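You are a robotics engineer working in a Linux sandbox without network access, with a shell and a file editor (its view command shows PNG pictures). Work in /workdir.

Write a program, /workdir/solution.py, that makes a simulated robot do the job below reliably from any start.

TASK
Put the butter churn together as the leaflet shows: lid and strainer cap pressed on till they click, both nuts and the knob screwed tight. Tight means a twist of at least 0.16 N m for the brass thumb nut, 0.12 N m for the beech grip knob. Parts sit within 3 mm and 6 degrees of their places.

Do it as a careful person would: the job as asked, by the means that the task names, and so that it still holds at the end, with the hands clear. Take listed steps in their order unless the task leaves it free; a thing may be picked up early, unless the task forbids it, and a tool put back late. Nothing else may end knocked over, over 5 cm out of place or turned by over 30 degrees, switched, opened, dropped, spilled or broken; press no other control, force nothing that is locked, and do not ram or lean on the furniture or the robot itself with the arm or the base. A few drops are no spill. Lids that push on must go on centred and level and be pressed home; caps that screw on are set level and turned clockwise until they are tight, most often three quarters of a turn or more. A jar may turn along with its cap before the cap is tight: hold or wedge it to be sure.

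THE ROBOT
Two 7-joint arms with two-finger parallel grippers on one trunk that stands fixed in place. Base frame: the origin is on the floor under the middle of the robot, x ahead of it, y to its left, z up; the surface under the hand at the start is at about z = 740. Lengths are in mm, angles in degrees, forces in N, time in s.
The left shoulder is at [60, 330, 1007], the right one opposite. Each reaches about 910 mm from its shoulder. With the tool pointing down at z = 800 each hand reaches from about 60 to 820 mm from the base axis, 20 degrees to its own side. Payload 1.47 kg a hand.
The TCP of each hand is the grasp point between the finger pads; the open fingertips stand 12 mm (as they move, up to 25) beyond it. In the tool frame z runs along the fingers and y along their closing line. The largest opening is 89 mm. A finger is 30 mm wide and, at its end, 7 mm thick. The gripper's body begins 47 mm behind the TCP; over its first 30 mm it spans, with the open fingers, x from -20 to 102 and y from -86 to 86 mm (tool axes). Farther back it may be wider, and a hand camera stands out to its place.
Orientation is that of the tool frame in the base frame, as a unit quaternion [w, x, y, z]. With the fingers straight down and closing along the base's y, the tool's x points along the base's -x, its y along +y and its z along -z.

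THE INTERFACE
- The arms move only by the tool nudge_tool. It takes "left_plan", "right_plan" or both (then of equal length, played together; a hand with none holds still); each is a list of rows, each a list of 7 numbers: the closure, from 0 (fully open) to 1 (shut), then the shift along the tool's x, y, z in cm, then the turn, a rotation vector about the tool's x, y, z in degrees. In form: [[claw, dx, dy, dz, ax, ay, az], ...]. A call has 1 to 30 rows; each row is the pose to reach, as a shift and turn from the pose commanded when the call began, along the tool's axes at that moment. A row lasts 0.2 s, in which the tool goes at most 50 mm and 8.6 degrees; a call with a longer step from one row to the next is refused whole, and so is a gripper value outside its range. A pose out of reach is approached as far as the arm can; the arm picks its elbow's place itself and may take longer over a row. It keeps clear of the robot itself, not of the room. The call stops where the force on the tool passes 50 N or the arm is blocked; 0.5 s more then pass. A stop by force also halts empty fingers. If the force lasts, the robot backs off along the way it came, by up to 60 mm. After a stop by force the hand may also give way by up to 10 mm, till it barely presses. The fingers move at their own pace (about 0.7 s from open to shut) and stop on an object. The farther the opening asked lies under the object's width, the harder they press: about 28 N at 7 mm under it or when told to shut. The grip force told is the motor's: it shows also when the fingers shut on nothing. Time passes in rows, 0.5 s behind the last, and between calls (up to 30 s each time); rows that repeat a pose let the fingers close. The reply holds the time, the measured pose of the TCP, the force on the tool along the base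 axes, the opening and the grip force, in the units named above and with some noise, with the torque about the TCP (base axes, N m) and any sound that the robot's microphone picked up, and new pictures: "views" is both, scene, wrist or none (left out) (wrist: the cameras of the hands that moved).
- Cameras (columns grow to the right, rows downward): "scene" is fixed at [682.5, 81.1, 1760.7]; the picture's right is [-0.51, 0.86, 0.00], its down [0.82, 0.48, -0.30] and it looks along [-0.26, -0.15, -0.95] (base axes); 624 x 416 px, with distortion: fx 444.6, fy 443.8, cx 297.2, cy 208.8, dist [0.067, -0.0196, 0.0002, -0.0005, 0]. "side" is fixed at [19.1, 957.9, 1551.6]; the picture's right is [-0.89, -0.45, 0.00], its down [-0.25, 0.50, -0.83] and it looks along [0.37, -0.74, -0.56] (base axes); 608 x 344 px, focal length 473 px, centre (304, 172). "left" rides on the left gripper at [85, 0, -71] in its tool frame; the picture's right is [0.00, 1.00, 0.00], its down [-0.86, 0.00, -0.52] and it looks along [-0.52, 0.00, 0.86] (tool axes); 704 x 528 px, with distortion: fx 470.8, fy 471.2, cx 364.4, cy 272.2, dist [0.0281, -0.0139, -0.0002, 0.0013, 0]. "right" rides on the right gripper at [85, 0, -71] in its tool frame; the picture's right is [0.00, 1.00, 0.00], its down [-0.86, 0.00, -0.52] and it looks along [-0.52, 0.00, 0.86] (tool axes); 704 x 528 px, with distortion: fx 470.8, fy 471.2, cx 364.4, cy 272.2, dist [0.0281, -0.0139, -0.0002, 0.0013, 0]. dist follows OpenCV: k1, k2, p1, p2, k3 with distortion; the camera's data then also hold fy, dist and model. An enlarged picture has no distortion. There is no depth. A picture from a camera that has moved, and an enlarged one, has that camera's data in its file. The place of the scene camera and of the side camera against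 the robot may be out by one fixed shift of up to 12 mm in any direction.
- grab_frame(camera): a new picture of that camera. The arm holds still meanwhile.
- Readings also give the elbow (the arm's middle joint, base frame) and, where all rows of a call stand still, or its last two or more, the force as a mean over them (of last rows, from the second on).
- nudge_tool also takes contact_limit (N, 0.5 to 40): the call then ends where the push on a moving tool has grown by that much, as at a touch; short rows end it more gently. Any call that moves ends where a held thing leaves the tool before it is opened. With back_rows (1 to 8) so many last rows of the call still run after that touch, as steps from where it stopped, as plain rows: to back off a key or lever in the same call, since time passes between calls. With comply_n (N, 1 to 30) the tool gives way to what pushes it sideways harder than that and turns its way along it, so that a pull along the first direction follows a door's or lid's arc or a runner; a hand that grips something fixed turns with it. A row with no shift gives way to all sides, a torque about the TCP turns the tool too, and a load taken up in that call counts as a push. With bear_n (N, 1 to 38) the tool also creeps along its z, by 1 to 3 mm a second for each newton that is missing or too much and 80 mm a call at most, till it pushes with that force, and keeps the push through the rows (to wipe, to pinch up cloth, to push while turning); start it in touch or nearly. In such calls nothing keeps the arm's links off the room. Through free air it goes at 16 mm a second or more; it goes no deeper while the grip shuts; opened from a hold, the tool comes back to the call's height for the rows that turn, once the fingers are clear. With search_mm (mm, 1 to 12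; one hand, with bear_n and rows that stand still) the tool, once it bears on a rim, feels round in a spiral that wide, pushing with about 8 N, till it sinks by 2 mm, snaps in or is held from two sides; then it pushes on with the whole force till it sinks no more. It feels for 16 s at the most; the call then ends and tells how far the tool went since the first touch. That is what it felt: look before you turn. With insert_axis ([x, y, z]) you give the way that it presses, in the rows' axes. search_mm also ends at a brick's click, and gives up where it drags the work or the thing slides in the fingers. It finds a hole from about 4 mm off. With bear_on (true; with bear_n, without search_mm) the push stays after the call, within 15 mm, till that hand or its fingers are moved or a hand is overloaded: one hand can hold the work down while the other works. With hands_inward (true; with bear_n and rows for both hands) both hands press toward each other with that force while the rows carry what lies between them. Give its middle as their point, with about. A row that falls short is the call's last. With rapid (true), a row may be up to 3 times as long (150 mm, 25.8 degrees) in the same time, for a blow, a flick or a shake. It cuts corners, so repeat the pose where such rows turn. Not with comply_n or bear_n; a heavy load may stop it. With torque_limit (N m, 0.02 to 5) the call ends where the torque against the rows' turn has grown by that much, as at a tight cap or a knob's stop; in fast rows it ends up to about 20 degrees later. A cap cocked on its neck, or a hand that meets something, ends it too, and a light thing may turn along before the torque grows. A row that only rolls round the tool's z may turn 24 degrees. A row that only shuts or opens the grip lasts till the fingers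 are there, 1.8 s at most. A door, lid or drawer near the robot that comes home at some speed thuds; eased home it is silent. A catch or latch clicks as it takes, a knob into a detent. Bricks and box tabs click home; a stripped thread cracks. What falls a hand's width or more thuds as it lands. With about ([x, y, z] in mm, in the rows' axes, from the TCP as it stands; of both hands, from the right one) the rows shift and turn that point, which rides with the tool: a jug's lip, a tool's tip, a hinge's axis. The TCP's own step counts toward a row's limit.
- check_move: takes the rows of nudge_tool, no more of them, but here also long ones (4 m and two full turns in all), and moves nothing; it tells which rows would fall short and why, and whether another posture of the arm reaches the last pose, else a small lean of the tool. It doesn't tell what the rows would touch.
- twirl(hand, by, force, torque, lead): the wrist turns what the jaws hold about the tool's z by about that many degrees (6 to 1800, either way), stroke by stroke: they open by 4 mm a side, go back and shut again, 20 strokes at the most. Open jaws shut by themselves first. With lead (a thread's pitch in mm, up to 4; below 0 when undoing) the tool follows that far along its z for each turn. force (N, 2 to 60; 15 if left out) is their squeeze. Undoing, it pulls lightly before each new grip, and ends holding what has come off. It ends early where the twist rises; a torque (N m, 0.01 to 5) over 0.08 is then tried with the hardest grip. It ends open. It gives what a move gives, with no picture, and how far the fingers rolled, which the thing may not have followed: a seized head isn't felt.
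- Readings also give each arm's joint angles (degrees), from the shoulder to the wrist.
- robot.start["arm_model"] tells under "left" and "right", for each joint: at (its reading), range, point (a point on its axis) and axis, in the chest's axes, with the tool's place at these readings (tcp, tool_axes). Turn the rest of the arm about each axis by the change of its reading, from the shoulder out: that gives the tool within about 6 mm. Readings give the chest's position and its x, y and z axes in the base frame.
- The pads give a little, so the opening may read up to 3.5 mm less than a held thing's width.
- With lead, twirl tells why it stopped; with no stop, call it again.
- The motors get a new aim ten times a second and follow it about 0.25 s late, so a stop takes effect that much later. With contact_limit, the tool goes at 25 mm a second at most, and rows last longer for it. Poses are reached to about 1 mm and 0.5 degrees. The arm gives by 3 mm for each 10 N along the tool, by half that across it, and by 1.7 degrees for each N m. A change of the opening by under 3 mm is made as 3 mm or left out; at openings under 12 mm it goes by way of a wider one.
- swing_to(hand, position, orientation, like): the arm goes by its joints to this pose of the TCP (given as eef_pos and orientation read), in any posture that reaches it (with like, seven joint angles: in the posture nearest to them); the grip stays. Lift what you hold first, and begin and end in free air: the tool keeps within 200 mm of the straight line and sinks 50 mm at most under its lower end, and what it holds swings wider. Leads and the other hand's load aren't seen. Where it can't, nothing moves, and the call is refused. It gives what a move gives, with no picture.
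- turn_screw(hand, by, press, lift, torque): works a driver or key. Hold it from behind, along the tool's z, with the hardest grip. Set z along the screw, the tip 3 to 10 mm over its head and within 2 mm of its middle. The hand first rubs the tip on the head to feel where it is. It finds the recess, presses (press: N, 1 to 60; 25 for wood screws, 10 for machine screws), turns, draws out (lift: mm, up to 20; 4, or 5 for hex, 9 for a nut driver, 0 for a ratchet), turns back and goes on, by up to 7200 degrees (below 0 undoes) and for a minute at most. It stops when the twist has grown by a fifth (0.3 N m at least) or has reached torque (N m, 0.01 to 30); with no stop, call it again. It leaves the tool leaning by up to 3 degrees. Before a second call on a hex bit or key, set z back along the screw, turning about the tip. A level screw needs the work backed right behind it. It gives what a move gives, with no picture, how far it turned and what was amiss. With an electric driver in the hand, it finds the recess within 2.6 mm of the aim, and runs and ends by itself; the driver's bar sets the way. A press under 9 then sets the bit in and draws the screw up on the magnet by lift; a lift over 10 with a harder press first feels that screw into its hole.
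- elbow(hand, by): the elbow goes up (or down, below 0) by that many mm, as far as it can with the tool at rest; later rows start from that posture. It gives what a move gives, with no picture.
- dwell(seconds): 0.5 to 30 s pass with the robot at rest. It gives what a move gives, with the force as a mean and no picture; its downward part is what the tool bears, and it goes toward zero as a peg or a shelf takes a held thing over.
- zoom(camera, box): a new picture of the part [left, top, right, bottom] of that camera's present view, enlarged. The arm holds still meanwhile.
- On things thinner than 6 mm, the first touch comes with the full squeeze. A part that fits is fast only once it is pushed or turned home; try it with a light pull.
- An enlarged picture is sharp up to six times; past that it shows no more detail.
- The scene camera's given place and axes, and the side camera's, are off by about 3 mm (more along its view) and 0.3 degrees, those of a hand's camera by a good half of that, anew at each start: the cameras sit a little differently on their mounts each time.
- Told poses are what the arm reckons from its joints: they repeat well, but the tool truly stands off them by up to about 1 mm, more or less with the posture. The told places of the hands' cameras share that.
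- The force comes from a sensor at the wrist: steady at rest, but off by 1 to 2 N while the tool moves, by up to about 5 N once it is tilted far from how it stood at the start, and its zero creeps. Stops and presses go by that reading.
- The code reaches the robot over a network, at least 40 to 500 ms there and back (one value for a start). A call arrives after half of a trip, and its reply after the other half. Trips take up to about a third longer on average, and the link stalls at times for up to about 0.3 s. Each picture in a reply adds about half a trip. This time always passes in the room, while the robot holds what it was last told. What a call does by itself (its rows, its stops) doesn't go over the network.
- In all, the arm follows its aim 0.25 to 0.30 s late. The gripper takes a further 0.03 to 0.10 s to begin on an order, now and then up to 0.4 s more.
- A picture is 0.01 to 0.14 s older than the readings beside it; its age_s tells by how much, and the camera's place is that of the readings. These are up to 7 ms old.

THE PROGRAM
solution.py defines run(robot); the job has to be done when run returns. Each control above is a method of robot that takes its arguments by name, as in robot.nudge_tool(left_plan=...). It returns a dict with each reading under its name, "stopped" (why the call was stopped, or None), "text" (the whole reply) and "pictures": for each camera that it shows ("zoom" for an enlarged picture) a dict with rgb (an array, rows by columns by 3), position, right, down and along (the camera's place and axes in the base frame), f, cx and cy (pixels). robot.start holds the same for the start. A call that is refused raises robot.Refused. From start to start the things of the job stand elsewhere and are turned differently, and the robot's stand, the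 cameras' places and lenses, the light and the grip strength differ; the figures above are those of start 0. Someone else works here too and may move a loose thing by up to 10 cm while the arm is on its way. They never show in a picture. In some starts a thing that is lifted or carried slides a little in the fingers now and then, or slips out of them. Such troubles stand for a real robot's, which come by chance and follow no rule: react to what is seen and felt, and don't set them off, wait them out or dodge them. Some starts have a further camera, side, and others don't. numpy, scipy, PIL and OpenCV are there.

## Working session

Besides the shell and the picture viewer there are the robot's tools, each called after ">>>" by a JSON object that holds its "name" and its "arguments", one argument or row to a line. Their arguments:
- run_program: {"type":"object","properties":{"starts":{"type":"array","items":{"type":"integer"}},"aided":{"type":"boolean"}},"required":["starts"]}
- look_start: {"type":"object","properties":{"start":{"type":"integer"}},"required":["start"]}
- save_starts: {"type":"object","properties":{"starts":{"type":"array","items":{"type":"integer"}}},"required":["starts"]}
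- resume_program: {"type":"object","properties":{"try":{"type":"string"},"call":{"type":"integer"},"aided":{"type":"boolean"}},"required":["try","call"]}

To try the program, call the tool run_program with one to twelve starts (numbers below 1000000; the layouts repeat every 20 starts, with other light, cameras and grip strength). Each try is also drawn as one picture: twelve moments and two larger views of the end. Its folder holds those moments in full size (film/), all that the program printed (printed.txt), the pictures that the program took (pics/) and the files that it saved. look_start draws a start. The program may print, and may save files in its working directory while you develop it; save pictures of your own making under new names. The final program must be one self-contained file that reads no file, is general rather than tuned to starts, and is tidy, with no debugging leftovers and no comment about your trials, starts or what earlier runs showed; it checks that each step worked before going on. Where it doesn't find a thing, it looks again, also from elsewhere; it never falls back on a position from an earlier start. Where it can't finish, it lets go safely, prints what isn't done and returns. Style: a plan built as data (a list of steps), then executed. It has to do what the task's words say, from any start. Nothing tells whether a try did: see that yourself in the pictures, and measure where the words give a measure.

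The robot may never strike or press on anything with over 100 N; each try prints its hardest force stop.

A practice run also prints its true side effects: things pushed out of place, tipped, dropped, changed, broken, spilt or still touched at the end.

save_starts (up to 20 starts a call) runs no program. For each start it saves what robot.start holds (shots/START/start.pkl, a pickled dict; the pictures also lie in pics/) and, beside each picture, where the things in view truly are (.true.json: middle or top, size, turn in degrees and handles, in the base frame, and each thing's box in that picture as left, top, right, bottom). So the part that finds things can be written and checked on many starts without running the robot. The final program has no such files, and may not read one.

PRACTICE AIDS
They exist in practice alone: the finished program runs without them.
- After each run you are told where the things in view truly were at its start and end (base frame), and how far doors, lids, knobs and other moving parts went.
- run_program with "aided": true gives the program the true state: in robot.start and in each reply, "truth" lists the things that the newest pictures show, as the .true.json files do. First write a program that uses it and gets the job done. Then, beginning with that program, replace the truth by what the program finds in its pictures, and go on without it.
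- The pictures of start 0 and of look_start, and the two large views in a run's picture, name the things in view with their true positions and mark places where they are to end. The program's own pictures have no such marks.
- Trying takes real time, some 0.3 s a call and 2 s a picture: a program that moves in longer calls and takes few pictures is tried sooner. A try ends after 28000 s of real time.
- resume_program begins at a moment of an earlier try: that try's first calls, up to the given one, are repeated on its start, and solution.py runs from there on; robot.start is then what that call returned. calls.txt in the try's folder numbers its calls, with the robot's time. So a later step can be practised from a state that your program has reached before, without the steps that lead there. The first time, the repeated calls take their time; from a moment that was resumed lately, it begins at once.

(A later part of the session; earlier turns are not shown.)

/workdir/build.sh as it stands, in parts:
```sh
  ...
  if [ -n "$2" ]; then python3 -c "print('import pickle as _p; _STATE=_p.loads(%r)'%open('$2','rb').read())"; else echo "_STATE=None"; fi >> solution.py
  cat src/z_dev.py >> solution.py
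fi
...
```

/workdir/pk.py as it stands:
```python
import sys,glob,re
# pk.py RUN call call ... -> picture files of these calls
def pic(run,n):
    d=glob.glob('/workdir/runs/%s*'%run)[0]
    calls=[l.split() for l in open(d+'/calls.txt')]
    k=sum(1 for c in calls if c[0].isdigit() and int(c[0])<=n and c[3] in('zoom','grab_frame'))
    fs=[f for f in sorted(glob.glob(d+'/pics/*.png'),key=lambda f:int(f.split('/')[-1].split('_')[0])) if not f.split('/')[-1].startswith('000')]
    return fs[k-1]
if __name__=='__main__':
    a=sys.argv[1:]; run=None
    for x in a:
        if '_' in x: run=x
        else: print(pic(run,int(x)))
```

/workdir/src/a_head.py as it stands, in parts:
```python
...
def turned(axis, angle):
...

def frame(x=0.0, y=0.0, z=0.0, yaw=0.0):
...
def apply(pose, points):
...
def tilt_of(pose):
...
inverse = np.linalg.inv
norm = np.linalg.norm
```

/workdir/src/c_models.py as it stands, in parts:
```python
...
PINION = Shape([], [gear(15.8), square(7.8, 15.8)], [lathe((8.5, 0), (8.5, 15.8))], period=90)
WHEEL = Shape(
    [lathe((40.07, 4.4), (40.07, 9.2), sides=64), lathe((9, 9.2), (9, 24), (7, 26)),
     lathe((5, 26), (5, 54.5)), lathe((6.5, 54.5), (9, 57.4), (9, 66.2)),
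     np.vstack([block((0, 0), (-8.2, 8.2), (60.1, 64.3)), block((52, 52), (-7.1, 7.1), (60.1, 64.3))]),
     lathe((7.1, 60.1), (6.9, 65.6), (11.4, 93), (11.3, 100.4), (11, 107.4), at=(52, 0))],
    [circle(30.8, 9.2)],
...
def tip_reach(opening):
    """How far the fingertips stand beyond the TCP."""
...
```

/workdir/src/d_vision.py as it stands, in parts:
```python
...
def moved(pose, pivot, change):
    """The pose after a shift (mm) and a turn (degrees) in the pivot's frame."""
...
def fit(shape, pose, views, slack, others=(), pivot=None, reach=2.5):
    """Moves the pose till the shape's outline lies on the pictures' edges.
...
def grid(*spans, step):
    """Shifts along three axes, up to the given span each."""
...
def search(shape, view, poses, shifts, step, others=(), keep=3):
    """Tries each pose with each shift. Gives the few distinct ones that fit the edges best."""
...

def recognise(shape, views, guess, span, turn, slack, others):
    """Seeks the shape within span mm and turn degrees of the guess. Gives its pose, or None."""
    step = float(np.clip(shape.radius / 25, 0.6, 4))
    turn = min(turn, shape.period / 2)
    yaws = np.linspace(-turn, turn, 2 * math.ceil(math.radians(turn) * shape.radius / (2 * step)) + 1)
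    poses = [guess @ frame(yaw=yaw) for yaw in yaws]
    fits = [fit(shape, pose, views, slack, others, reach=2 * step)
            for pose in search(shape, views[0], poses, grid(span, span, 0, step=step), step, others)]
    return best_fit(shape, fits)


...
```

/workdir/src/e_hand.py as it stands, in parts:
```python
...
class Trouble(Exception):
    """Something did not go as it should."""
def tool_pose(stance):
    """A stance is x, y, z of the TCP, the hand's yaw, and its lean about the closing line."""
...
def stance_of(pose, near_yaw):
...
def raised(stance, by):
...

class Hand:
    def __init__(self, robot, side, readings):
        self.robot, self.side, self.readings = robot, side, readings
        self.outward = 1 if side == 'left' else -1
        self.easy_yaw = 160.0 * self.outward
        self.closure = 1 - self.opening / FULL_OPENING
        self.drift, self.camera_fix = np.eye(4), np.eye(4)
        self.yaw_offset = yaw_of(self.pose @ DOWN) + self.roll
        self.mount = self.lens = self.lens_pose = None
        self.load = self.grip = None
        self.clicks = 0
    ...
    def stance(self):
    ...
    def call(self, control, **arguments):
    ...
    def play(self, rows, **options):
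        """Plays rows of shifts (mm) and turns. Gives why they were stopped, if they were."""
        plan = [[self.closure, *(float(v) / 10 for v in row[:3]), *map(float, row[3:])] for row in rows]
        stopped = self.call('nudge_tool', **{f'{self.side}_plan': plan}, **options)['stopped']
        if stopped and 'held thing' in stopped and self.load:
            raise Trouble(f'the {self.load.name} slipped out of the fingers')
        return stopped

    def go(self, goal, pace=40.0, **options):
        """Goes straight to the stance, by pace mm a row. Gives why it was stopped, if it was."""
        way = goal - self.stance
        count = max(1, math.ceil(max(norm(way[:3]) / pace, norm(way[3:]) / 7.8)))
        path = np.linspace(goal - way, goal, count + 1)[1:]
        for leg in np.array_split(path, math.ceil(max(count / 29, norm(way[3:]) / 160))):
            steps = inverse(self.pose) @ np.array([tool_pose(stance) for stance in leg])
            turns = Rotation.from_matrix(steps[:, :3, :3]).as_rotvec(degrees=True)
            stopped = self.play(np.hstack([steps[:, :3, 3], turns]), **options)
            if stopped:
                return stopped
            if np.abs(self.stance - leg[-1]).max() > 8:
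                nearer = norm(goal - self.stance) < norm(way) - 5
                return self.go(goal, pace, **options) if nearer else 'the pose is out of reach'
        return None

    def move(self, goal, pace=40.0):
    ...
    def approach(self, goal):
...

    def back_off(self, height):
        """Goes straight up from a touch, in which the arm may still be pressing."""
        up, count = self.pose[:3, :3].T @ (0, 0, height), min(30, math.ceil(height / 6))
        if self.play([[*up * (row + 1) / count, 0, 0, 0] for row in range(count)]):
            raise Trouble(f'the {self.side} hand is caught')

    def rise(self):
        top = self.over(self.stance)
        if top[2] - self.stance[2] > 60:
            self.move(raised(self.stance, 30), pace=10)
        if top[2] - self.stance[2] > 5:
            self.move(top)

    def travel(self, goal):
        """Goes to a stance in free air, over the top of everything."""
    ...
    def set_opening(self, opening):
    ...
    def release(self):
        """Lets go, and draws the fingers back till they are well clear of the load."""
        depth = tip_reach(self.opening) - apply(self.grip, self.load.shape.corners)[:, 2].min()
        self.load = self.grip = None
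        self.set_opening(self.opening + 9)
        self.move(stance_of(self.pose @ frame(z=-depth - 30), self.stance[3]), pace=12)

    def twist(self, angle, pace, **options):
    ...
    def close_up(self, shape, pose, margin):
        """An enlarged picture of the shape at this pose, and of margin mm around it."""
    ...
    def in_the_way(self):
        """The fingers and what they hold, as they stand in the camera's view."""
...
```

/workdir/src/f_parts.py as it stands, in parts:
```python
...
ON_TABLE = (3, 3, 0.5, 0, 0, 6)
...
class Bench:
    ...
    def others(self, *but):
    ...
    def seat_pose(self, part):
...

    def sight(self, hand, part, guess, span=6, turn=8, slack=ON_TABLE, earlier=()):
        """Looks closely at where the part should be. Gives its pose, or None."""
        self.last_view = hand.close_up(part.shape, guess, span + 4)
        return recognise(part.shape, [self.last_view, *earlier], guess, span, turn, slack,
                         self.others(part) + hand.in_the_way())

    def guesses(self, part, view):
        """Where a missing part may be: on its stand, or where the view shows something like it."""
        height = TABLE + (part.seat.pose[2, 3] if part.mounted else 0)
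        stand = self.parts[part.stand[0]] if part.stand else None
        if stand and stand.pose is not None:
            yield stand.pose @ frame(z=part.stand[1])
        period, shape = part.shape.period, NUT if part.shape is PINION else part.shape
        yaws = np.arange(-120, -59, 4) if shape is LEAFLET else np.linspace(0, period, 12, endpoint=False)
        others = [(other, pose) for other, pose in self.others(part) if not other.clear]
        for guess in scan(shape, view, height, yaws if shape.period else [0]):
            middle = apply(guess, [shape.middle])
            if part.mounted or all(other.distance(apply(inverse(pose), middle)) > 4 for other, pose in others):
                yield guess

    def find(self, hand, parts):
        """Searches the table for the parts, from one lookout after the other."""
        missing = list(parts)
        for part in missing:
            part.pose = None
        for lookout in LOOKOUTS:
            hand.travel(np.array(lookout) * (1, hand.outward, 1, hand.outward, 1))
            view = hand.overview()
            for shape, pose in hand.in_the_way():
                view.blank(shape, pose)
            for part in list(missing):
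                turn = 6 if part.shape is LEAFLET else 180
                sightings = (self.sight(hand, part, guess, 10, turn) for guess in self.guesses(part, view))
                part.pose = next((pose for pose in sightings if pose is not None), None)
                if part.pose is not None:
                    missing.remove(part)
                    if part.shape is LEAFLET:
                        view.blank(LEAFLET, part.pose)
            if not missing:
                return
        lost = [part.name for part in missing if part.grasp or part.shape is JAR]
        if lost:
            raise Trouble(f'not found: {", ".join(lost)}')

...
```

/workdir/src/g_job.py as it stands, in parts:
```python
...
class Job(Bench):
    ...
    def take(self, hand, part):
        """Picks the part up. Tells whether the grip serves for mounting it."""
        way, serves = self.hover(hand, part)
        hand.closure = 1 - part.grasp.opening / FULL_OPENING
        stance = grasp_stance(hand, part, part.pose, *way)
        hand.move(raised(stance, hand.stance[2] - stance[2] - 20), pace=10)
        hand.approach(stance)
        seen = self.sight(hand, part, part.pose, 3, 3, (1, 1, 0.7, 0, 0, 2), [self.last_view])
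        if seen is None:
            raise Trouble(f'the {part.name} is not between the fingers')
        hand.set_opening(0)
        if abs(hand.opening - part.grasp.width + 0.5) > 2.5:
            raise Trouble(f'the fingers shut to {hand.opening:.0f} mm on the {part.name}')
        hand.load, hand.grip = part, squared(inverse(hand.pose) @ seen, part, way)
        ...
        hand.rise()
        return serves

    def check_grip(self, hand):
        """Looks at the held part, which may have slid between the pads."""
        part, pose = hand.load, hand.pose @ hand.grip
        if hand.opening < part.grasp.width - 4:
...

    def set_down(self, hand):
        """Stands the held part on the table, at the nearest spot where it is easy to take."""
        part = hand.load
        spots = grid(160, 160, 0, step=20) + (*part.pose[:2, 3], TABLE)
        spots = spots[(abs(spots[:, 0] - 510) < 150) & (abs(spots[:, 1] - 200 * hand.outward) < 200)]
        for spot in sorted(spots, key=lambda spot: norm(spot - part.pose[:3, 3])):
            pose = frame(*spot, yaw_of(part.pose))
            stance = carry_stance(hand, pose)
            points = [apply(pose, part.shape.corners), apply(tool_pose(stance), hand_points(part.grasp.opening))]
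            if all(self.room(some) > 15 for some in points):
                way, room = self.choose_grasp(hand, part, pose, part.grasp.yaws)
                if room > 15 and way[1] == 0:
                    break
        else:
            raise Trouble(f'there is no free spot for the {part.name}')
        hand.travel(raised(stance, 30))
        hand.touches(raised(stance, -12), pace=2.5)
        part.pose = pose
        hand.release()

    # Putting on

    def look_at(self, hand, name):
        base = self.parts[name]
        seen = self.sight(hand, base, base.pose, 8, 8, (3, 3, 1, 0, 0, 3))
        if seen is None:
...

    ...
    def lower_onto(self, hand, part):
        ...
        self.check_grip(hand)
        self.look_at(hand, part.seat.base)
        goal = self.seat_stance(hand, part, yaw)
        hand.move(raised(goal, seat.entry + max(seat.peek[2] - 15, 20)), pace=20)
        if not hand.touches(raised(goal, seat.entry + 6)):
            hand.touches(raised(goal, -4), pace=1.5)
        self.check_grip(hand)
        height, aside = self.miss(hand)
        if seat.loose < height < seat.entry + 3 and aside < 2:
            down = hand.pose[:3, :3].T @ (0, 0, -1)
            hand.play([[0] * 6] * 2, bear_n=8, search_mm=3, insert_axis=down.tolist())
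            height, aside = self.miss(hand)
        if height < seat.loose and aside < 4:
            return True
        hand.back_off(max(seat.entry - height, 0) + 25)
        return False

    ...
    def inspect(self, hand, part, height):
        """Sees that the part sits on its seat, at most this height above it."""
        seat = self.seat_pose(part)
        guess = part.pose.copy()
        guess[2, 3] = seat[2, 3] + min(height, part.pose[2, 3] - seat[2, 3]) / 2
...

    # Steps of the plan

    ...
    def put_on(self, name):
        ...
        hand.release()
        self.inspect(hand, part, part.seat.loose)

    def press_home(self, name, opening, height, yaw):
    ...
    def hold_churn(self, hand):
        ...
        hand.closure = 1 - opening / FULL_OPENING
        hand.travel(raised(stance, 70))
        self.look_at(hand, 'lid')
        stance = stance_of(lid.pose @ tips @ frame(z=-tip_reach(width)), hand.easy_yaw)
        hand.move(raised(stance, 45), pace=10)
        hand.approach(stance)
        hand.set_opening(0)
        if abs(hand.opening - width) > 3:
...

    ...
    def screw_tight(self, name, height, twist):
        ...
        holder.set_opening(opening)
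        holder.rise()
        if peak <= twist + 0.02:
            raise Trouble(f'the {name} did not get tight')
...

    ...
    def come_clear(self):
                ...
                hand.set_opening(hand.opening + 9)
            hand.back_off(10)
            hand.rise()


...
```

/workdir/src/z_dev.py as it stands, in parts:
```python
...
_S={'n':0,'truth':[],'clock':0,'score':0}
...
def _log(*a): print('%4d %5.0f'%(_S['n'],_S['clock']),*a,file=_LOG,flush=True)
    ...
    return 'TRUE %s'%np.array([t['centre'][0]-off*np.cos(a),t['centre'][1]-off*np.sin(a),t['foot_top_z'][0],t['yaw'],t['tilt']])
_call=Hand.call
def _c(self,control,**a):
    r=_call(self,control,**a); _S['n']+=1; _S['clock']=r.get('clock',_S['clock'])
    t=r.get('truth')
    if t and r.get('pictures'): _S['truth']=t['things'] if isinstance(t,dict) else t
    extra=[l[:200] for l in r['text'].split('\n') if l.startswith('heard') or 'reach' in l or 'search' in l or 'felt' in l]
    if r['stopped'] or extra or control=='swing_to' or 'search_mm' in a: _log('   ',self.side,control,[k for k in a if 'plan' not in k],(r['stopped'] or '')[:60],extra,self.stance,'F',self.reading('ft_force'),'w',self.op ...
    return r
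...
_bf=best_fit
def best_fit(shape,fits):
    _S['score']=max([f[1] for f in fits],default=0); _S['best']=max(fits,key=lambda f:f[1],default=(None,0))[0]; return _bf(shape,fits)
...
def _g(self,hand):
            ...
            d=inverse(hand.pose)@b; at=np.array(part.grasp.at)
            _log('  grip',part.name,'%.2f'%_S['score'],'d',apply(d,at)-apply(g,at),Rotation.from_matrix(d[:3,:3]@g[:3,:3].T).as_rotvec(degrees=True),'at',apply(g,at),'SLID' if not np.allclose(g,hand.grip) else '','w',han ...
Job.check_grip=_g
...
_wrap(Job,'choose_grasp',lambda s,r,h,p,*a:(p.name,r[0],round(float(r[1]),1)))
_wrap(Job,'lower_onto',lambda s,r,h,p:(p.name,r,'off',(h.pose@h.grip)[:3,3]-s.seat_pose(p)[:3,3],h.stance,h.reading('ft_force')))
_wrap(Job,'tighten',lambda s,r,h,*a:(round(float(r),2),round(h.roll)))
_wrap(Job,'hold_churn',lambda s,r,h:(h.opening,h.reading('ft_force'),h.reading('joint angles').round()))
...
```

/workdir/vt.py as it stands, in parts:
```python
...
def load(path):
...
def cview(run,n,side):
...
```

View /tmp/m.png

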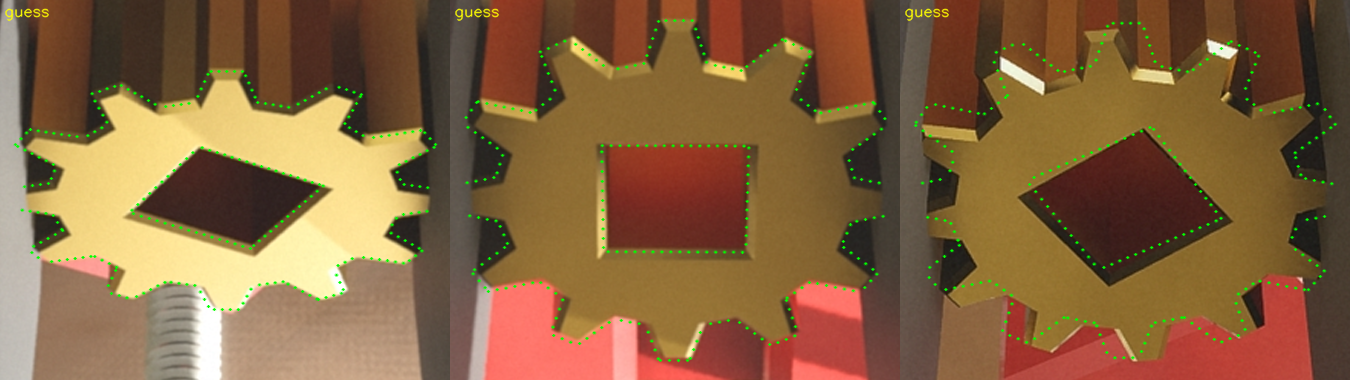

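```bash
cd /workdir
python3 - <<'E'
s=open('src/d_vision.py').read()
old=s[s.index("def recognise("):s.index("def best_fit")]
new='''def recognise(shape, views, guess, spans, turn, slack, others):
    """Seeks the shape within these spans (mm) and this turn about the plumb line of the guess.

    Gives the fits that were found.
    """
    step = float(np.clip(shape.radius / 25, 0.6, 4))
    turn = min(turn, shape.period / 2) if tilt_of(guess) < 10 else turn
    yaws = np.linspace(-turn, turn, 2 * math.ceil(math.radians(turn) * shape.radius / (2 * step)) + 1)
    pivot = frame(*apply(guess, shape.middle))
    poses = [moved(guess, pivot, (0, 0, 0, 0, 0, yaw)) for yaw in yaws]
    return [fit(shape, pose, views, slack, others, frame(*apply(pose, shape.middle)), 2 * step)
            for pose in search(shape, views[0], poses, grid(*spans, step=step), step, others)]


'''
s=s.replace(old,new)
open('src/d_vision.py','w').write(s)

s=open('src/f_parts.py').read()
old=s[s.index("    def sight("):s.index("    def guesses(")]
new='''    def sight(self, hand, part, guess, spans=(6, 6, 0), turn=8, slack=ON_TABLE, earlier=()):
        """Looks closely at where the part should be. Gives its pose, or None."""
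        self.last_view = hand.close_up(part.shape, guess, max(spans) + 4)
        return best_fit(part.shape, recognise(part.shape, [self.last_view, *earlier], guess, spans, turn, slack,
                                              self.others(part) + hand.in_the_way()))

'''
s=s.replace(old,new).replace("self.sight(hand, part, guess, 10, turn)","self.sight(hand, part, guess, (10, 10, 0), turn)")
open('src/f_parts.py','w').write(s)

s=open('src/e_hand.py').read()
s=s.replace("""        if stopped and 'held thing' in stopped and self.load:
            raise Trouble(f'the {self.load.name} slipped out of the fingers')
        return stopped
""","""        if stopped and 'held thing' in stopped:
            if self.load:
                raise Trouble(f'the {self.load.name} slipped out of the fingers')
            return None
        return stopped
""")
s=s.replace("""        for leg in np.array_split(path, math.ceil(max(count / 29, norm(way[3:]) / 160))):
            steps = inverse(self.pose) @ np.array([tool_pose(stance) for stance in leg])
""","""        for leg in np.array_split(path, math.ceil(max(count / 28, norm(way[3:]) / 160))):
            steps = inverse(self.pose) @ np.array([tool_pose(stance) for stance in (*leg, leg[-1], leg[-1])])
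""")
old=s[s.index("    def back_off("):s.index("    def rise(")]
new='''    def back_off(self, distance):
        """Draws the hand back along its fingers; the arm may still be pressing at first."""
        goal = withdrawn(self.stance, distance)
        self.play([[0, 0, -4 * row, 0, 0, 0] for row in (1, 2, 3, 3)])
        self.move(goal, pace=12)

'''
s=s.replace(old,new)
s=s.replace("""        self.move(stance_of(self.pose @ frame(z=-depth - 30), self.stance[3]), pace=12)
""","""        self.back_off(depth + 30)
""")
s=s.replace('''

class Hand:''','''

def withdrawn(stance, by):
    return stance_of(tool_pose(stance) @ frame(z=-by), stance[3])


class Hand:''')
open('src/e_hand.py','w').write(s)

s=open('src/g_job.py').read()
old=s[s.index("        part, pose = hand.load, hand.pose @ hand.grip"):s.index("    def set_down")]
new='''        part = hand.load
        if hand.opening < part.grasp.width - 4:
            raise Trouble(f'the {part.name} slipped out of the fingers')
        view = hand.close_up(part.shape, hand.pose @ hand.grip, 10)
        pose, fingers = hand.pose @ hand.grip, hand.in_the_way()[:1]
        pads = hand.pose @ frame(z=tip_reach(hand.opening) - 8) @ turned('y', -hand.stance[4])
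        spin = 12 if part.shape is PINION else 0
        poses = [moved(pose, pads, (0, 0, 0, 0, tilt, 0)) @ frame(yaw=yaw)
                 for tilt in range(-18, 19, 3) for yaw in range(-spin, spin + 1, 3)]
        guesses = search(part.shape, view, poses, grid(0, 0, 14, step=0.5), 0.7, fingers)
        kept, score = fit(part.shape, pose, [view], (0.3, 0.3, 0.5, 0.3, 0.4, 0.3), fingers, pads, 1)
        slid = [fit(part.shape, guess, [view], (0.4, 0.3, 2, 0.3, 1.5, 0.3 + spin / 6), fingers, pads, 1.5)
                for guess in guesses]
        seen = best_fit(part.shape, [(kept, score + 0.06), *slid])
        if seen is None:
            raise Trouble(f'the {part.name} cannot be made out in the fingers')
        if norm(apply(seen, part.shape.corners) - apply(pose, part.shape.corners), axis=1).max() > 1:
            hand.grip = inverse(hand.pose) @ seen

'''
s=s.replace(old,new)
s=s.replace("self.sight(hand, part, part.pose, 3, 3, (1, 1, 0.7, 0, 0, 2), [self.last_view])","self.sight(hand, part, part.pose, (3, 3, 0), 3, (1, 1, 0.7, 0, 0, 2), [self.last_view])")
s=s.replace("self.sight(hand, base, base.pose, 8, 8, (3, 3, 1, 0, 0, 3))","self.sight(hand, base, base.pose, (8, 8, 0), 8, (3, 3, 1, 0, 0, 3))")
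s=s.replace("""        hand.back_off(max(seat.entry - height, 0) + 25)
""","""        hand.move(raised(hand.stance, max(seat.entry - height, 0) + 25), pace=6)
""")
old=s[s.index("        seat = self.seat_pose(part)\n        guess"):s.index("    # Steps of the plan")]
new='''        self.look_at(hand, part.seat.base)
        seat, guess = self.seat_pose(part), part.pose.copy()
        guess[:3, 3] = seat[:3, 3] + (0, 0, height / 2)
        seen = self.sight(hand, part, guess, (0, 0, height / 2 + 5), 6 * (part.shape is not WHEEL),
                          (0.6, 0.6, 2, 1, 1, 2))
        if seen is None:
            raise Trouble(f'the {part.name} is not seen on its seat')
        part.pose = seen
        offset = seen[:3, 3] - seat[:3, 3]
        if norm(offset[:2]) > 3.5 or offset[2] > height + 2.5 or tilt_of(inverse(seat) @ seen) > 6:
            raise Trouble(f'the {part.name} does not sit right')

'''
s=s.replace(old,new)
s=s.replace("""        hand.travel(raised(stance, 70))
        self.look_at(hand, 'lid')
""","""        hand.travel(withdrawn(stance, 80))
        self.look_at(hand, 'lid')
""").replace("""        hand.move(raised(stance, 45), pace=10)
        hand.approach(stance)
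        hand.set_opening(0)""","""        hand.move(withdrawn(stance, 60), pace=10)
        hand.approach(stance)
        hand.set_opening(0)""")
s=s.replace("""        self.look_at(hand, part.seat.base)
        self.inspect(hand, part, part.seat.loose)
        stance[:3]""","""        self.inspect(hand, part, part.seat.loose)
        stance[:3]""")
s=s.replace("""        holder.rise()
""","""        holder.back_off(80)
""")
s=s.replace("""            hand.back_off(10)
            hand.rise()""","""                hand.back_off(40)
            hand.rise()""")
open('src/g_job.py','w').write(s)
s=open('src/z_dev.py').read()
s=s.replace("_call=Hand.call\n","_call=Hand.call\n_TQ=[]\n").replace("    t=r.get('truth')\n","    _TQ.append(r.get(self.side+'_wrist_torque',[0,0,0])[2])\n    t=r.get('truth')\n")
s=s.replace("(round(float(r),2),round(h.roll))","(round(float(r),2),round(h.roll),'F',_S.get('F'),' '.join('%d'%(100*q) for q in _TQ[-40:]))")
s=s.replace("    extra=[","    if r.get(self.side+'_gripper_force',0)>5: _S['F']=r[self.side+'_gripper_force']\n    extra=[")
s=s.replace("_log('  grip',part.name,'%.2f'%_S['score'],'d',apply(d,at)-apply(g,at),","_log('  grip',part.name,'%.2f'%_S['score'],'d',apply(d,at)-apply(g,at),")
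s=s.replace("'off',(h.pose@h.grip)[:3,3]","'off',(h.pose@h.grip)[:3,3]")
s=s.replace("    if r['stopped'] or extra","    if r['stopped'] and 'held thing' in r['stopped'] and self.load: _log('SLIP',self.load.name,self.stance,control)\n    if r['stopped'] or extra")
open('src/z_dev.py','w').write(s)
E
cat > tr <<'E'
#!/bin/bash
# short list of the notable lines of the runs that begin with $1
for d in runs/$1*; do r=$(basename $d); echo == $r; ./lg $r 400 | awk '/STEP survey \(.left/{q=1} /STEP/&&!/survey/{p=1} p' | grep -E "SLID|SLIP|MISS|PRINT|SHORT|thud|search_mm|False${2:+|$2}" | sed 's/F \[.*w / w /; s/ at \[[^]]*\]//; s/ J \[.*//; s/TRUE.*//; s/\[.bear_n., .search_mm., .insert_axis.\]/search/' | cut -c1-${4:-125} | head -${3:-14}; done
E
chmod +x tr; ./build.sh dev
```

```text
(no output)
```

>>> {"name": "run_program", "arguments": {
  "starts": [108,111,112,113,114,115],
  "aided": true
}}

```text
start 108: the program ran to its end; ended at 1309 s after 704 calls; force stops 0; side effects: none; picture: runs/035_start108/film.png
truly, at the start (base frame, mm): glass churn jar middle [477.0, 34.0, 811.0], turned -81.0 degrees; beech dasher middle [430.0, 229.0, 828.0], turned -98.0 degrees; brass washer middle [639.0, -344.0, 755.0], turned -65.0 degrees; brass pinion middle [435.0, -122.0, 748.0], turned -71.0 degrees; crank wheel middle [610.0, -169.0, 795.0], turned -59.0 degrees; red bearing bar middle [514.0, -129.0, 749.0], turned -10.0 degrees; red churn lid middle [596.0, 190.0, 786.0], turned -80.0 degrees; brass thumb nut middle [508.0, -265.0, 748.0], turned -73.0 degrees; brass thumb nut middle [483.0, -354.0, 748.0], turned -121.0 degrees; white strainer cap middle [534.0, 296.0, 748.0], turned -78.0 degrees; beech grip knob middle [585.0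, 322.0, 768.0], turned -99.0 degrees; dasher block middle [430.0, 229.0, 753.0], turned -118.0 degrees; washer rest middle [639.0, -344.0, 747.0], turned -65.0 degrees
truly, at the end (base frame, mm): glass churn jar middle [478.0, 32.0, 811.0], turned -84.0 degrees; beech dasher middle [478.0, 32.0, 830.0], turned -91.0 degrees; brass washer middle [478.0, 32.0, 892.0], turned 0.0 degrees; brass pinion middle [477.0, 32.0, 901.0], turned -1.0 degrees; crank wheel middle [476.0, -35.0, 925.0], turned 170.0 degrees; red bearing bar middle [477.0, -20.0, 951.0], turned 89.0 degrees; red churn lid middle [478.0, 28.0, 917.0], turned -91.0 degrees; brass thumb nut middle [453.0, -20.0, 960.0], turned -63.0 degrees; brass thumb nut middle [501.0, -21.0, 960.0], turned 154.0 degrees; white strainer cap middle [443.0, 47.0, 895.0], turned 25.0 degrees; beech grip knob middle [490.0, 66.0, 914.0], turned 25.0 degrees; dasher block middle [430.0, 229.0, 753.0], turned -118.0 degrees; washer rest middle [639.0, -344.0, 747.0], turned -65.0 degrees; leaflet middle [830.0, -37.0, 873.0], turned -97.0 degrees
Trouble: the knob is not seen on its seat.
Trouble: the knob is not seen on its seat.
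Trouble: the knob is not seen on its seat.
Trouble: the knob is not seen on its seat.
Trouble: the knob is not seen on its seat.
NOT DONE screw_tight knob

start 111: the program ran to its end; ended at 1113 s after 585 calls; force stops 0; side effects: none; picture: runs/035_start111/film.png
truly, at the start (base frame, mm): glass churn jar middle [530.0, 54.0, 811.0], turned -110.0 degrees; beech dasher middle [447.0, 209.0, 828.0], turned -95.0 degrees; brass washer middle [559.0, -300.0, 755.0], turned -105.0 degrees; brass pinion middle [471.0, -61.0, 748.0], turned -67.0 degrees; crank wheel middle [655.0, -114.0, 795.0], turned -99.0 degrees; red bearing bar middle [359.0, -128.0, 749.0], turned 15.0 degrees; red churn lid middle [613.0, 224.0, 786.0], turned -93.0 degrees; brass thumb nut middle [594.0, -240.0, 748.0], turned -98.0 degrees; brass thumb nut middle [435.0, -245.0, 748.0], turned -100.0 degrees; white strainer cap middle [437.0, 300.0, 748.0], turned -89.0 degrees; beech grip knob middle [653.0, 364.0, 768.0], turned -81.0 degrees; washer rest middle [559.0, -300.0, 747.0], turned -105.0 degrees; dasher block middle [447.0, 209.0, 753.0], turned -115.0 degrees
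truly, at the end (base frame, mm): glass churn jar middle [531.0, 53.0, 811.0], turned -110.0 degrees; beech dasher middle [531.0, 54.0, 830.0], turned -96.0 degrees; brass washer middle [531.0, 54.0, 892.0], turned -27.0 degrees; brass pinion middle [531.0, 53.0, 901.0], turned -6.0 degrees; crank wheel middle [533.0, -14.0, 925.0], turned 4.0 degrees; red bearing bar middle [533.0, 0.0, 951.0], turned -88.0 degrees; red churn lid middle [531.0, 49.0, 917.0], turned -88.0 degrees; brass thumb nut middle [509.0, -1.0, 960.0], turned -118.0 degrees; brass thumb nut middle [557.0, 1.0, 960.0], turned -178.0 degrees; white strainer cap middle [495.0, 66.0, 895.0], turned 108.0 degrees; beech grip knob middle [541.0, 88.0, 914.0], turned 48.0 degrees; dasher block middle [447.0, 209.0, 753.0], turned -115.0 degrees; washer rest middle [559.0, -300.0, 747.0], turned -105.0 degrees
Looking for the pinion.
Trouble: the knob is not seen on its seat.

start 112: the program ran to its end; ended at 773 s after 542 calls; force stops 0; side effects: ch nut1 on the floor; picture: runs/035_start112/film.png
truly, at the start (base frame, mm): glass churn jar middle [492.0, -12.0, 811.0], turned -68.0 degrees; beech dasher middle [385.0, 160.0, 828.0], turned -38.0 degrees; brass washer middle [578.0, -342.0, 755.0], turned -51.0 degrees; brass pinion middle [476.0, -150.0, 748.0], turned -81.0 degrees; crank wheel middle [610.0, -186.0, 795.0], turned -82.0 degrees; red bearing bar middle [355.0, -228.0, 749.0], turned -5.0 degrees; red churn lid middle [620.0, 263.0, 786.0], turned -92.0 degrees; brass thumb nut middle [406.0, -248.0, 748.0], turned -56.0 degrees; brass thumb nut middle [498.0, -334.0, 748.0], turned -112.0 degrees; white strainer cap middle [525.0, 320.0, 748.0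], turned -69.0 degrees; beech grip knob middle [424.0, 273.0, 768.0], turned -94.0 degrees; dasher block middle [385.0, 160.0, 753.0], turned -58.0 degrees; washer rest middle [578.0, -342.0, 747.0], turned -51.0 degrees
truly, at the end (base frame, mm): glass churn jar middle [492.0, -11.0, 811.0], turned -70.0 degrees; beech dasher middle [492.0, -11.0, 830.0], turned -1.0 degrees; brass pinion middle [492.0, -11.0, 901.0], turned 89.0 degrees; crank wheel middle [490.0, -78.0, 925.0], turned 178.0 degrees; red bearing bar middle [492.0, -63.0, 951.0], turned -92.0 degrees; red churn lid middle [492.0, -15.0, 917.0], turned -91.0 degrees; brass thumb nut middle [467.0, -63.0, 960.0], turned -49.0 degrees; brass thumb nut middle [680.0, -120.0, 12.0], turned 126.0 degrees; white strainer cap middle [525.0, 320.0, 748.0], turned -69.0 degrees; beech grip knob middle [424.0, 273.0, 768.0], turned -94.0 degrees; dasher block middle [385.0, 161.0, 753.0], turned -58.0 degrees
Trouble: the second nut slipped out of the fingers.
Looking for the second nut.
Trouble: not found: second nut.
Looking for the second nut.
Trouble: not found: second nut.
Looking for the second nut.
Trouble: not found: second nut.
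Looking for the second nut.
Trouble: not found: second nut.
NOT DONE put_on second nut

start 113: the program ran to its end; ended at 1269 s after 670 calls; force stops 0; side effects: none; picture: runs/035_start113/film.png
truly, at the start (base frame, mm): glass churn jar middle [472.0, 1.0, 811.0], turned -102.0 degrees; beech dasher middle [432.0, 174.0, 828.0], turned -40.0 degrees; brass washer middle [568.0, -307.0, 755.0], turned -75.0 degrees; brass pinion middle [474.0, -162.0, 748.0], turned -82.0 degrees; crank wheel middle [612.0, -99.0, 795.0], turned -71.0 degrees; red bearing bar middle [393.0, -208.0, 749.0], turned 10.0 degrees; red churn lid middle [608.0, 239.0, 786.0], turned -86.0 degrees; brass thumb nut middle [660.0, -192.0, 748.0], turned -93.0 degrees; brass thumb nut middle [481.0, -208.0, 748.0], turned -59.0 degrees; white strainer cap middle [338.0, 229.0, 748.0], turned -78.0 degrees; beech grip knob middle [498.0, 351.0, 768.0], turned -92.0 degrees; washer rest middle [568.0, -307.0, 747.0], turned -75.0 degrees; dasher block middle [432.0, 174.0, 753.0], turned -60.0 degrees
truly, at the end (base frame, mm): glass churn jar middle [473.0, 3.0, 811.0], turned -101.0 degrees; beech dasher middle [474.0, 3.0, 830.0], turned 2.0 degrees; brass washer middle [474.0, 3.0, 892.0], turned 3.0 degrees; brass pinion middle [474.0, 3.0, 901.0], turned 92.0 degrees; crank wheel middle [478.0, -66.0, 925.0], turned 2.0 degrees; red bearing bar middle [476.0, -50.0, 951.0], turned -87.0 degrees; red churn lid middle [474.0, -2.0, 917.0], turned -87.0 degrees; brass thumb nut middle [500.0, -49.0, 960.0], turned 68.0 degrees; brass thumb nut middle [452.0, -51.0, 960.0], turned -104.0 degrees; white strainer cap middle [438.0, 15.0, 895.0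], turned 54.0 degrees; beech grip knob middle [484.0, 37.0, 914.0], turned 32.0 degrees; dasher block middle [432.0, 174.0, 753.0], turned -60.0 degrees; washer rest middle [568.0, -307.0, 747.0], turned -75.0 degrees
Trouble: the strainer cap is not seen on its seat.
Trouble: the knob is not seen on its seat.

start 114: the program ran to its end; ended at 1303 s after 769 calls; force stops 0; side effects: ch knob is still touched; picture: runs/035_start114/film.png
truly, at the start (base frame, mm): glass churn jar middle [539.0, 22.0, 811.0], turned -68.0 degrees; beech dasher middle [396.0, 138.0, 828.0], turned -76.0 degrees; brass washer middle [662.0, -297.0, 755.0], turned -70.0 degrees; brass pinion middle [377.0, -32.0, 748.0], turned -84.0 degrees; crank wheel middle [520.0, -130.0, 795.0], turned -91.0 degrees; red bearing bar middle [451.0, -273.0, 749.0], turned -12.0 degrees; red churn lid middle [621.0, 202.0, 786.0], turned -95.0 degrees; brass thumb nut middle [410.0, -175.0, 748.0], turned -59.0 degrees; brass thumb nut middle [633.0, -218.0, 748.0], turned -55.0 degrees; white strainer cap middle [424.0, 345.0, 748.0], turned -105.0 degrees; beech grip knob middle [653.0, 364.0, 768.0], turned -52.0 degrees; dasher block middle [396.0, 138.0, 753.0], turned -96.0 degrees; washer rest middle [662.0, -297.0, 747.0], turned -70.0 degrees
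truly, at the end (base frame, mm): glass churn jar middle [540.0, 37.0, 811.0], turned -69.0 degrees; beech dasher middle [540.0, 37.0, 830.0], turned -92.0 degrees; brass washer middle [540.0, 37.0, 892.0], turned 13.0 degrees; brass pinion middle [540.0, 37.0, 901.0], turned -92.0 degrees; crank wheel middle [538.0, -32.0, 925.0], turned 179.0 degrees; red bearing bar middle [540.0, -17.0, 951.0], turned -91.0 degrees; red churn lid middle [540.0, 32.0, 917.0], turned -91.0 degrees; brass thumb nut middle [563.0, -17.0, 960.0], turned -82.0 degrees; brass thumb nut middle [515.0, -16.0, 960.0], turned -49.0 degrees; white strainer cap middle [505.0, 52.0, 895.0], turned 28.0 degrees; beech grip knob middle [557.0, 57.0, 973.0], turned 172.0 degrees; dasher block middle [395.0, 138.0, 753.0], turned -96.0 degrees; leaflet middle [821.0, -25.0, 873.0], turned -93.0 degrees; washer rest middle [662.0, -297.0, 747.0], turned -70.0 degrees
Trouble: the strainer cap is not seen on its seat.
Trouble: the knob cannot be made out in the fingers.
Trouble: the knob is not seen on its seat.
Trouble: the lid is not where it was.
Trouble: the lid is not where it was.
Trouble: the lid is not where it was.
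NOT DONE put_on knob

start 115: the program ran to its end; ended at 1552 s after 729 calls; force stops 0; side effects: none; picture: runs/035_start115/film.png
truly, at the start (base frame, mm): glass churn jar middle [483.0, 38.0, 811.0], turned -60.0 degrees; beech dasher middle [380.0, 205.0, 828.0], turned -46.0 degrees; brass washer middle [513.0, -335.0, 755.0], turned -72.0 degrees; brass pinion middle [468.0, -94.0, 748.0], turned -85.0 degrees; crank wheel middle [565.0, -119.0, 795.0], turned -82.0 degrees; red bearing bar middle [374.0, -104.0, 749.0], turned -27.0 degrees; red churn lid middle [615.0, 227.0, 786.0], turned -103.0 degrees; brass thumb nut middle [646.0, -205.0, 748.0], turned -100.0 degrees; brass thumb nut middle [563.0, -263.0, 748.0], turned -87.0 degrees; white strainer cap middle [419.0, 294.0, 748.0], turned -125.0 degrees; beech grip knob middle [497.0, 219.0, 768.0], turned -117.0 degrees; washer rest middle [513.0, -335.0, 747.0], turned -72.0 degrees; dasher block middle [380.0, 205.0, 753.0], turned -66.0 degrees
truly, at the end (base frame, mm): glass churn jar middle [483.0, 47.0, 811.0], turned -59.0 degrees; beech dasher middle [483.0, 47.0, 830.0], turned 2.0 degrees; brass washer middle [483.0, 47.0, 892.0], turned 2.0 degrees; brass pinion middle [483.0, 47.0, 901.0], turned 92.0 degrees; crank wheel middle [485.0, -21.0, 925.0], turned -180.0 degrees; red bearing bar middle [485.0, -5.0, 951.0], turned 92.0 degrees; red churn lid middle [483.0, 42.0, 917.0], turned -88.0 degrees; brass thumb nut middle [509.0, -5.0, 960.0], turned -154.0 degrees; brass thumb nut middle [461.0, -7.0, 960.0], turned -76.0 degrees; white strainer cap middle [448.0, 60.0, 895.0], turned -49.0 degrees; beech grip knob middle [494.0, 81.0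, 914.0], turned -171.0 degrees; dasher block middle [380.0, 206.0, 753.0], turned -66.0 degrees; washer rest middle [513.0, -335.0, 747.0], turned -72.0 degrees; leaflet middle [845.0, -41.0, 873.0], turned -101.0 degrees
Trouble: the strainer cap is not seen on its seat.
Trouble: the knob is not seen on its seat.
Trouble: the knob is not seen on its seat.
Trouble: the knob is not seen on its seat.
Trouble: the knob is not seen on its seat.
Trouble: the knob is not seen on its seat.
Trouble: the knob is not seen on its seat.
NOT DONE screw_tight knob
```

```bash
cd /workdir; ./tr 035 'tighten' 16 210 | grep -v "MISS second"| sed 's/ it sank.*//' | cut -c1-200
```

```text
== 035_start108
 324 559 tighten (0.18, 51, 'F', 22.2, '0 -1 -1 -2 15 12 8 5 1 -2 7 14 9 13 12 8 1 2 10 17 12 11 8 -1 0 3 12 17 11 8 5 1 -2 7 15 11 9 7 2 -1')
 356 613 right search
 449 790 tighten (0.18, 66, 'F', 21.5, '0 -1 -1 -5 -1 13 17 16 10 7 4 0 4 11 15 11 11 9 5 3 13 16 17 12 10 7 -1 8 13 15 12 11 9 6 3 8 16 13 12 0')
 519 901 left search
 586 1094 tighten (0.19, -70, 'F', 21.7, '0 -3 -1 -1 1 -2 -1 -2 -2 -1 -1 -1 1 2 -1 -1 -3 1 -1 -1 -1 -3 -2 -1 1 0 -2 -1 0 -1 -2 -2 -2 -6 -2 -2 -2 1 17 -2')
 593 1104 MISS knob 0.13 [493.4 66.7 886.9 116.4 0.1] 
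 593 1104 PRINT Trouble: the knob is not seen on its seat.
 616 1147 MISS knob 0.12 [494.7 65.8 887.3 113.4 0.1] 
 616 1147 PRINT Trouble: the knob is not seen on its seat.
 639 1190 MISS knob 0.12 [493.2 65.9 888.1 115.4 0.1] 
 639 1190 PRINT Trouble: the knob is not seen on its seat.
 662 1234 MISS knob 0.13 [494.7 64.8 887.9 112.6 0.1] 
 662 1234 PRINT Trouble: the knob is not seen on its seat.
 697 1298 tighten (0.2, -68, 'F', 21.5, '-27 -1 -1 0 0 -1 -1 -1 -2 -32 -35 -30 -31 -34 0 0 -2 -1 -34 -36 0 -31 -30 -28 -2 -1 0 0 -1 0 -1 -1 -1 -1 -1 -1 -2 13 19 -1')
 704 1308 MISS knob 0.09 [496.9 63.4 888.8 108.1 0.2] 
 704 1308 PRINT Trouble: the knob is not seen on its seat.
== 035_start111
 137 230 MISS pinion 0.03 [473.6 -62.6 740.1 14.6 0. ] 
 137 230 PRINT Looking for the pinion.
 181 311 grip crank wheel 0.68 d [-0.1 0. 0. ] [0.1 -2.5 -0. ] SLID w 15.6 F 28.1 [584.7 43.5 997.3 -92.4 87.8] 
 305 553 tighten (0.25, -30, 'F', 28.1, '1 0 -2 1 0 0 -1 1 0 1 0 1 1 2 0 1 0 2 -2 1 1 1 2 1 1 1 1 2 5 7 12 16 15 15 5 3 11 22 26 1')
 395 742 tighten (0.24, -60, 'F', 27.9, '0 0 0 1 1 2 -2 1 0 -1 0 1 1 0 1 0 1 1 -2 1 0 0 -1 1 1 0 -2 1 0 1 -4 1 1 1 2 8 1 14 25 1')
 528 1007 tighten (0.21, -64, 'F', 27.9, '1 0 -2 1 0 0 -2 3 1 0 0 2 1 1 2 2 1 1 1 3 1 1 -1 3 1 1 1 2 1 1 -2 -8 1 0 0 -3 13 17 21 1')
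 535 1017 MISS knob 0.11 [545.1 87.5 887.2 115.4 0.4] 
 535 1017 PRINT Trouble: the knob is not seen on its seat.
 570 1084 tighten (0.2, -69, 'F', 27.9, '7 4 3 0 0 0 1 1 1 4 4 -1 2 2 0 -1 1 1 0 7 0 3 1 -15 1 1 0 0 1 3 0 1 -11 1 1 1 3 16 21 2')
== 035_start112
 76 119 grip lid 0.67 d [0. 0.1 6.4] [-0.6 0.4 -0. ] SLID w 26.0 F 27.9 [491.1 107.4 945.5 -90.3 0.4] 
 178 281 grip crank wheel 0.64 d [-0.6 0. 0.1] [0.1 -1.7 -0.1] SLID w 15.5 F 28.3 [548. -23.2 998. -98.4 88.3] 
 203 322 grip bearing bar 0.82 d [-0.1 -0. 2.5] [-0. 0.4 0. ] SLID w 26.0 F 27.3 [492.1 -65.8 1006.7 -90.5 0.7] 
 299 507 tighten (0.28, -47, 'F', 27.5, '-1 -1 1 -3 -1 -1 0 -2 -1 -1 1 0 -1 -1 0 -4 -2 -3 -1 -1 -2 -2 0 -1 -2 -1 0 2 -2 -2 -2 -2 12 7 6 10 14 17 26 -2')
 321 545 SLIP second nut [512.4 -130.9 1085.5 -162.2 -0.2] nudge_tool
 321 545 right [] the held thing left the tool; ['heard: thud'] [512.4 -130.9 1085.5 -162.2 -0.2]  w 0.0
 321 545 PRINT Trouble: the second nut slipped out of the fingers.
 322 546 left [] ['heard: thud, thud, thud, thud'] [389.5 340.3 1084.7 160.3 0.2]  w 28.8
 328 554 PRINT Looking for the second nut.
== 035_start113
 76 135 grip lid 0.85 d [0. 0. -0.2] [0.4 -0.1 0.1] SLID w 25.8 F 27.6 [472. 121.8 952.6 -88.4 0.4] 
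 178 317 grip crank wheel 0.67 d [-0.7 0. 0.1] [0. -1.5 -0. ] SLID w 15.6 F 27.6 [528.3 -9.9 997.7 -85.4 88.9] 
 296 559 tighten (0.25, -51, 'F', 28.7, '1 -1 0 0 -3 0 1 2 -2 0 0 -3 1 1 1 0 3 0 -1 0 -2 0 0 0 -3 0 2 2 0 1 0 -1 -1 10 9 4 6 17 24 1')
 398 747 tighten (0.04, 65, 'F', 27.4, '1 0 0 0 2 2 3 1 1 3 2 2 2 1 2 2 1 1 1 4 2 2 3 0 3 1 2 1 3 1 3 3 1 1 3 1 1 2 1 2')
 446 828 tighten (0.03, 65, 'F', 28.3, '1 1 1 2 1 2 2 1 1 1 3 2 0 1 2 3 2 2 2 2 3 2 2 1 2 4 2 1 1 2 2 2 2 2 1 1 0 3 3 3')
 467 869 tighten (0.23, -42, 'F', 28.0, '2 2 1 2 4 2 1 1 2 2 2 2 2 1 1 0 3 3 3 4 2 4 0 1 2 2 -2 1 1 1 1 17 10 14 9 -1 12 17 24 1')
 501 929 MISS strainer cap 0.10 [435.1 9. 881.4 144.3 0.5] 
 501 929 PRINT Trouble: the strainer cap is not seen on its seat.
 572 1053 left search
 592 1090 MISS knob 0.10 [487. 35.3 893.3 114.5 0.1] 
 592 1090 PRINT Trouble: the knob is not seen on its seat.
 655 1239 tighten (0.19, -67, 'F', 27.8, '4 3 3 5 5 2 2 3 4 3 2 2 4 3 2 4 4 3 3 1 5 2 3 5 4 2 2 1 5 2 1 1 -9 2 2 2 2 17 21 2')
== 035_start114
 60 92 grip dasher 0.76 d [0.3 0. 3.1] [0. -0.1 -0.1] SLID w 6.8 F 28.3 [538.5 21.6 899.9 89. 0.3] 
 135 219 grip washer 0.91 d [-0.6 0.1 -1.4] [-0. -0.1 0. ] SLID w 22.0 F 27.7 [539.5 21.9 959.8 -166.6 0.2] 
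 202 340 grip crank wheel 0.75 d [4.2 -0. 0.3] [0. 3.6 0. ] SLID w 15.5 F 27.9 [594.9 9.9 1009.2 89. 93.6] 
 321 527 tighten (0.02, 65, 'F', 27.6, '-2 -2 -1 -2 0 0 0 1 1 0 0 -2 0 -1 0 -1 1 1 -1 -1 -2 -2 -1 -1 -1 -2 -2 -2 -2 -1 -1 -2 -1 -2 -1 -1 -1 0 -2 -2')
 369 598 tighten (0.05, 62, 'F', 28.2, '-2 -1 -2 -1 -3 -2 -2 -1 -1 -3 -2 -1 -1 -2 -3 -2 0 0 -2 3 2 3 3 -2 -1 -1 -2 -2 -1 -1 -2 -1 -1 0 -2 0 -2 -2 0 -1')
 413 657 tighten (0.04, 62, 'F', 27.9, '-3 -2 -1 -2 -2 -1 0 -1 -2 -2 -1 0 -1 -2 -2 -3 -2 -1 -1 0 1 -1 3 3 -2 -1 -2 -1 0 -3 -1 -2 -2 0 -1 -1 -2 -1 -1 -3')
 465 745 tighten (0.03, 65, 'F', 28.1, '-2 -3 -2 -3 -3 -3 -3 -3 0 -2 -4 -2 -3 -3 -1 -3 -4 -3 1 -2 -3 0 -2 -6 -1 -1 -3 -3 -2 -3 -2 -1 -2 -4 -1 -2 -3 -3 -2 -3')
 482 771 tighten (0.25, -42, 'F', 28.0, '-3 1 -2 -3 0 -2 -6 -1 -1 -3 -3 -2 -3 -2 -1 -2 -4 -1 -2 -3 -3 -2 -3 -3 -3 -4 -15 -2 -3 -3 -1 13 11 10 5 2 14 13 22 -2')
 577 966 tighten (0.23, -40, 'F', 27.9, '-1 -3 -2 -3 -2 -3 -3 -2 -1 0 -2 -1 -1 0 -3 -2 -1 -2 -2 -2 -3 0 -2 -3 -1 -5 -4 -3 -2 -3 -1 1 6 7 0 9 12 18 21 -3')
 630 1049 MISS strainer cap 0.14 [503.9 33.9 893. 139.8 0.3] 
 630 1049 PRINT Trouble: the strainer cap is not seen on its seat.
 661 1105 PRINT Trouble: the knob cannot be made out in the fingers.
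 694 1161 MISS knob 0.14 [558.1 55.3 894.5 110.6 0.3] 
 694 1161 PRINT Trouble: the knob is not seen on its seat.
 716 1203 grip knob 0.75 d [-0.8 0.1 0.2] [-0.1 -5.6 0. ] SLID w 29.5 F 28.1 [560.6 52.7 944.5 -54.5 5.7] 
 717 1203 MISS lid 0.34 [540.6 33.3 870.7 -91.2 0.2] 
== 035_start115
 55 111 grip dasher 0.79 d [-0.3 0.1 -0.6] [-0. -0.3 0.1] SLID w 6.8 F 28.2 [484.3 37.7 748.7 90.3 0.3] 
 295 626 tighten (0.28, -43, 'F', 27.7, '0 -2 -3 0 0 0 -4 0 -1 -1 -2 0 -1 0 -3 -1 0 1 -2 0 -1 -1 -3 -1 -1 0 -8 0 -1 -1 -1 21 17 15 14 7 7 17 27 0')
 394 854 tighten (0.24, -24, 'F', 27.6, '-2 -3 0 -2 -1 1 -1 -2 -1 -4 -2 -1 -1 1 -2 -1 -1 -4 -2 -1 -1 -3 -1 -2 -1 -2 0 10 19 15 21 14 18 7 11 3 12 15 23 -1')
 443 942 MISS strainer cap 0.10 [450.2 55.6 892.3 68. 0.2] 
 443 942 PRINT Trouble: the strainer cap is not seen on its seat.
 479 1021 left search
 484 1026 MISS knob 0.12 [499.9 70.5 895. 113.8 0.5] 
 484 1026 PRINT Trouble: the knob is not seen on its seat.
 506 1074 grip knob 0.74 d [-0.6 0.1 0.2] [-0.2 -3.7 -0. ] SLID w 29.7 F 28.5 [501.3 68.2 945.5 -66.8 3.4] 
 531 1126 MISS knob 0.10 [498.9 78.9 894. -65.6 0.1] 
 531 1126 PRINT Trouble: the knob is not seen on its seat.
 595 1288 tighten (0.21, -63, 'F', 28.3, '2 2 0 4 1 1 2 2 2 0 -1 5 1 2 2 4 2 0 3 2 3 2 1 4 1 2 0 3 1 1 2 -11 0 1 1 0 13 19 22 2')
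 602 1299 MISS knob 0.11 [498.7 79.7 889.4 -64.8 0.1] 
 602 1299 PRINT Trouble: the knob is not seen on its seat.
 636 1370 tighten (0.22, -71, 'F', 28.2, '0 9 9 7 0 0 0 1 2 2 8 10 7 6 10 -1 -1 1 2 2 4 0 8 8 21 1 2 0 0 2 1 1 2 -11 2 1 1 2 23 2')
 643 1380 MISS knob 0.10 [499.2 79.4 888.8 -65.8 0.1] 
```

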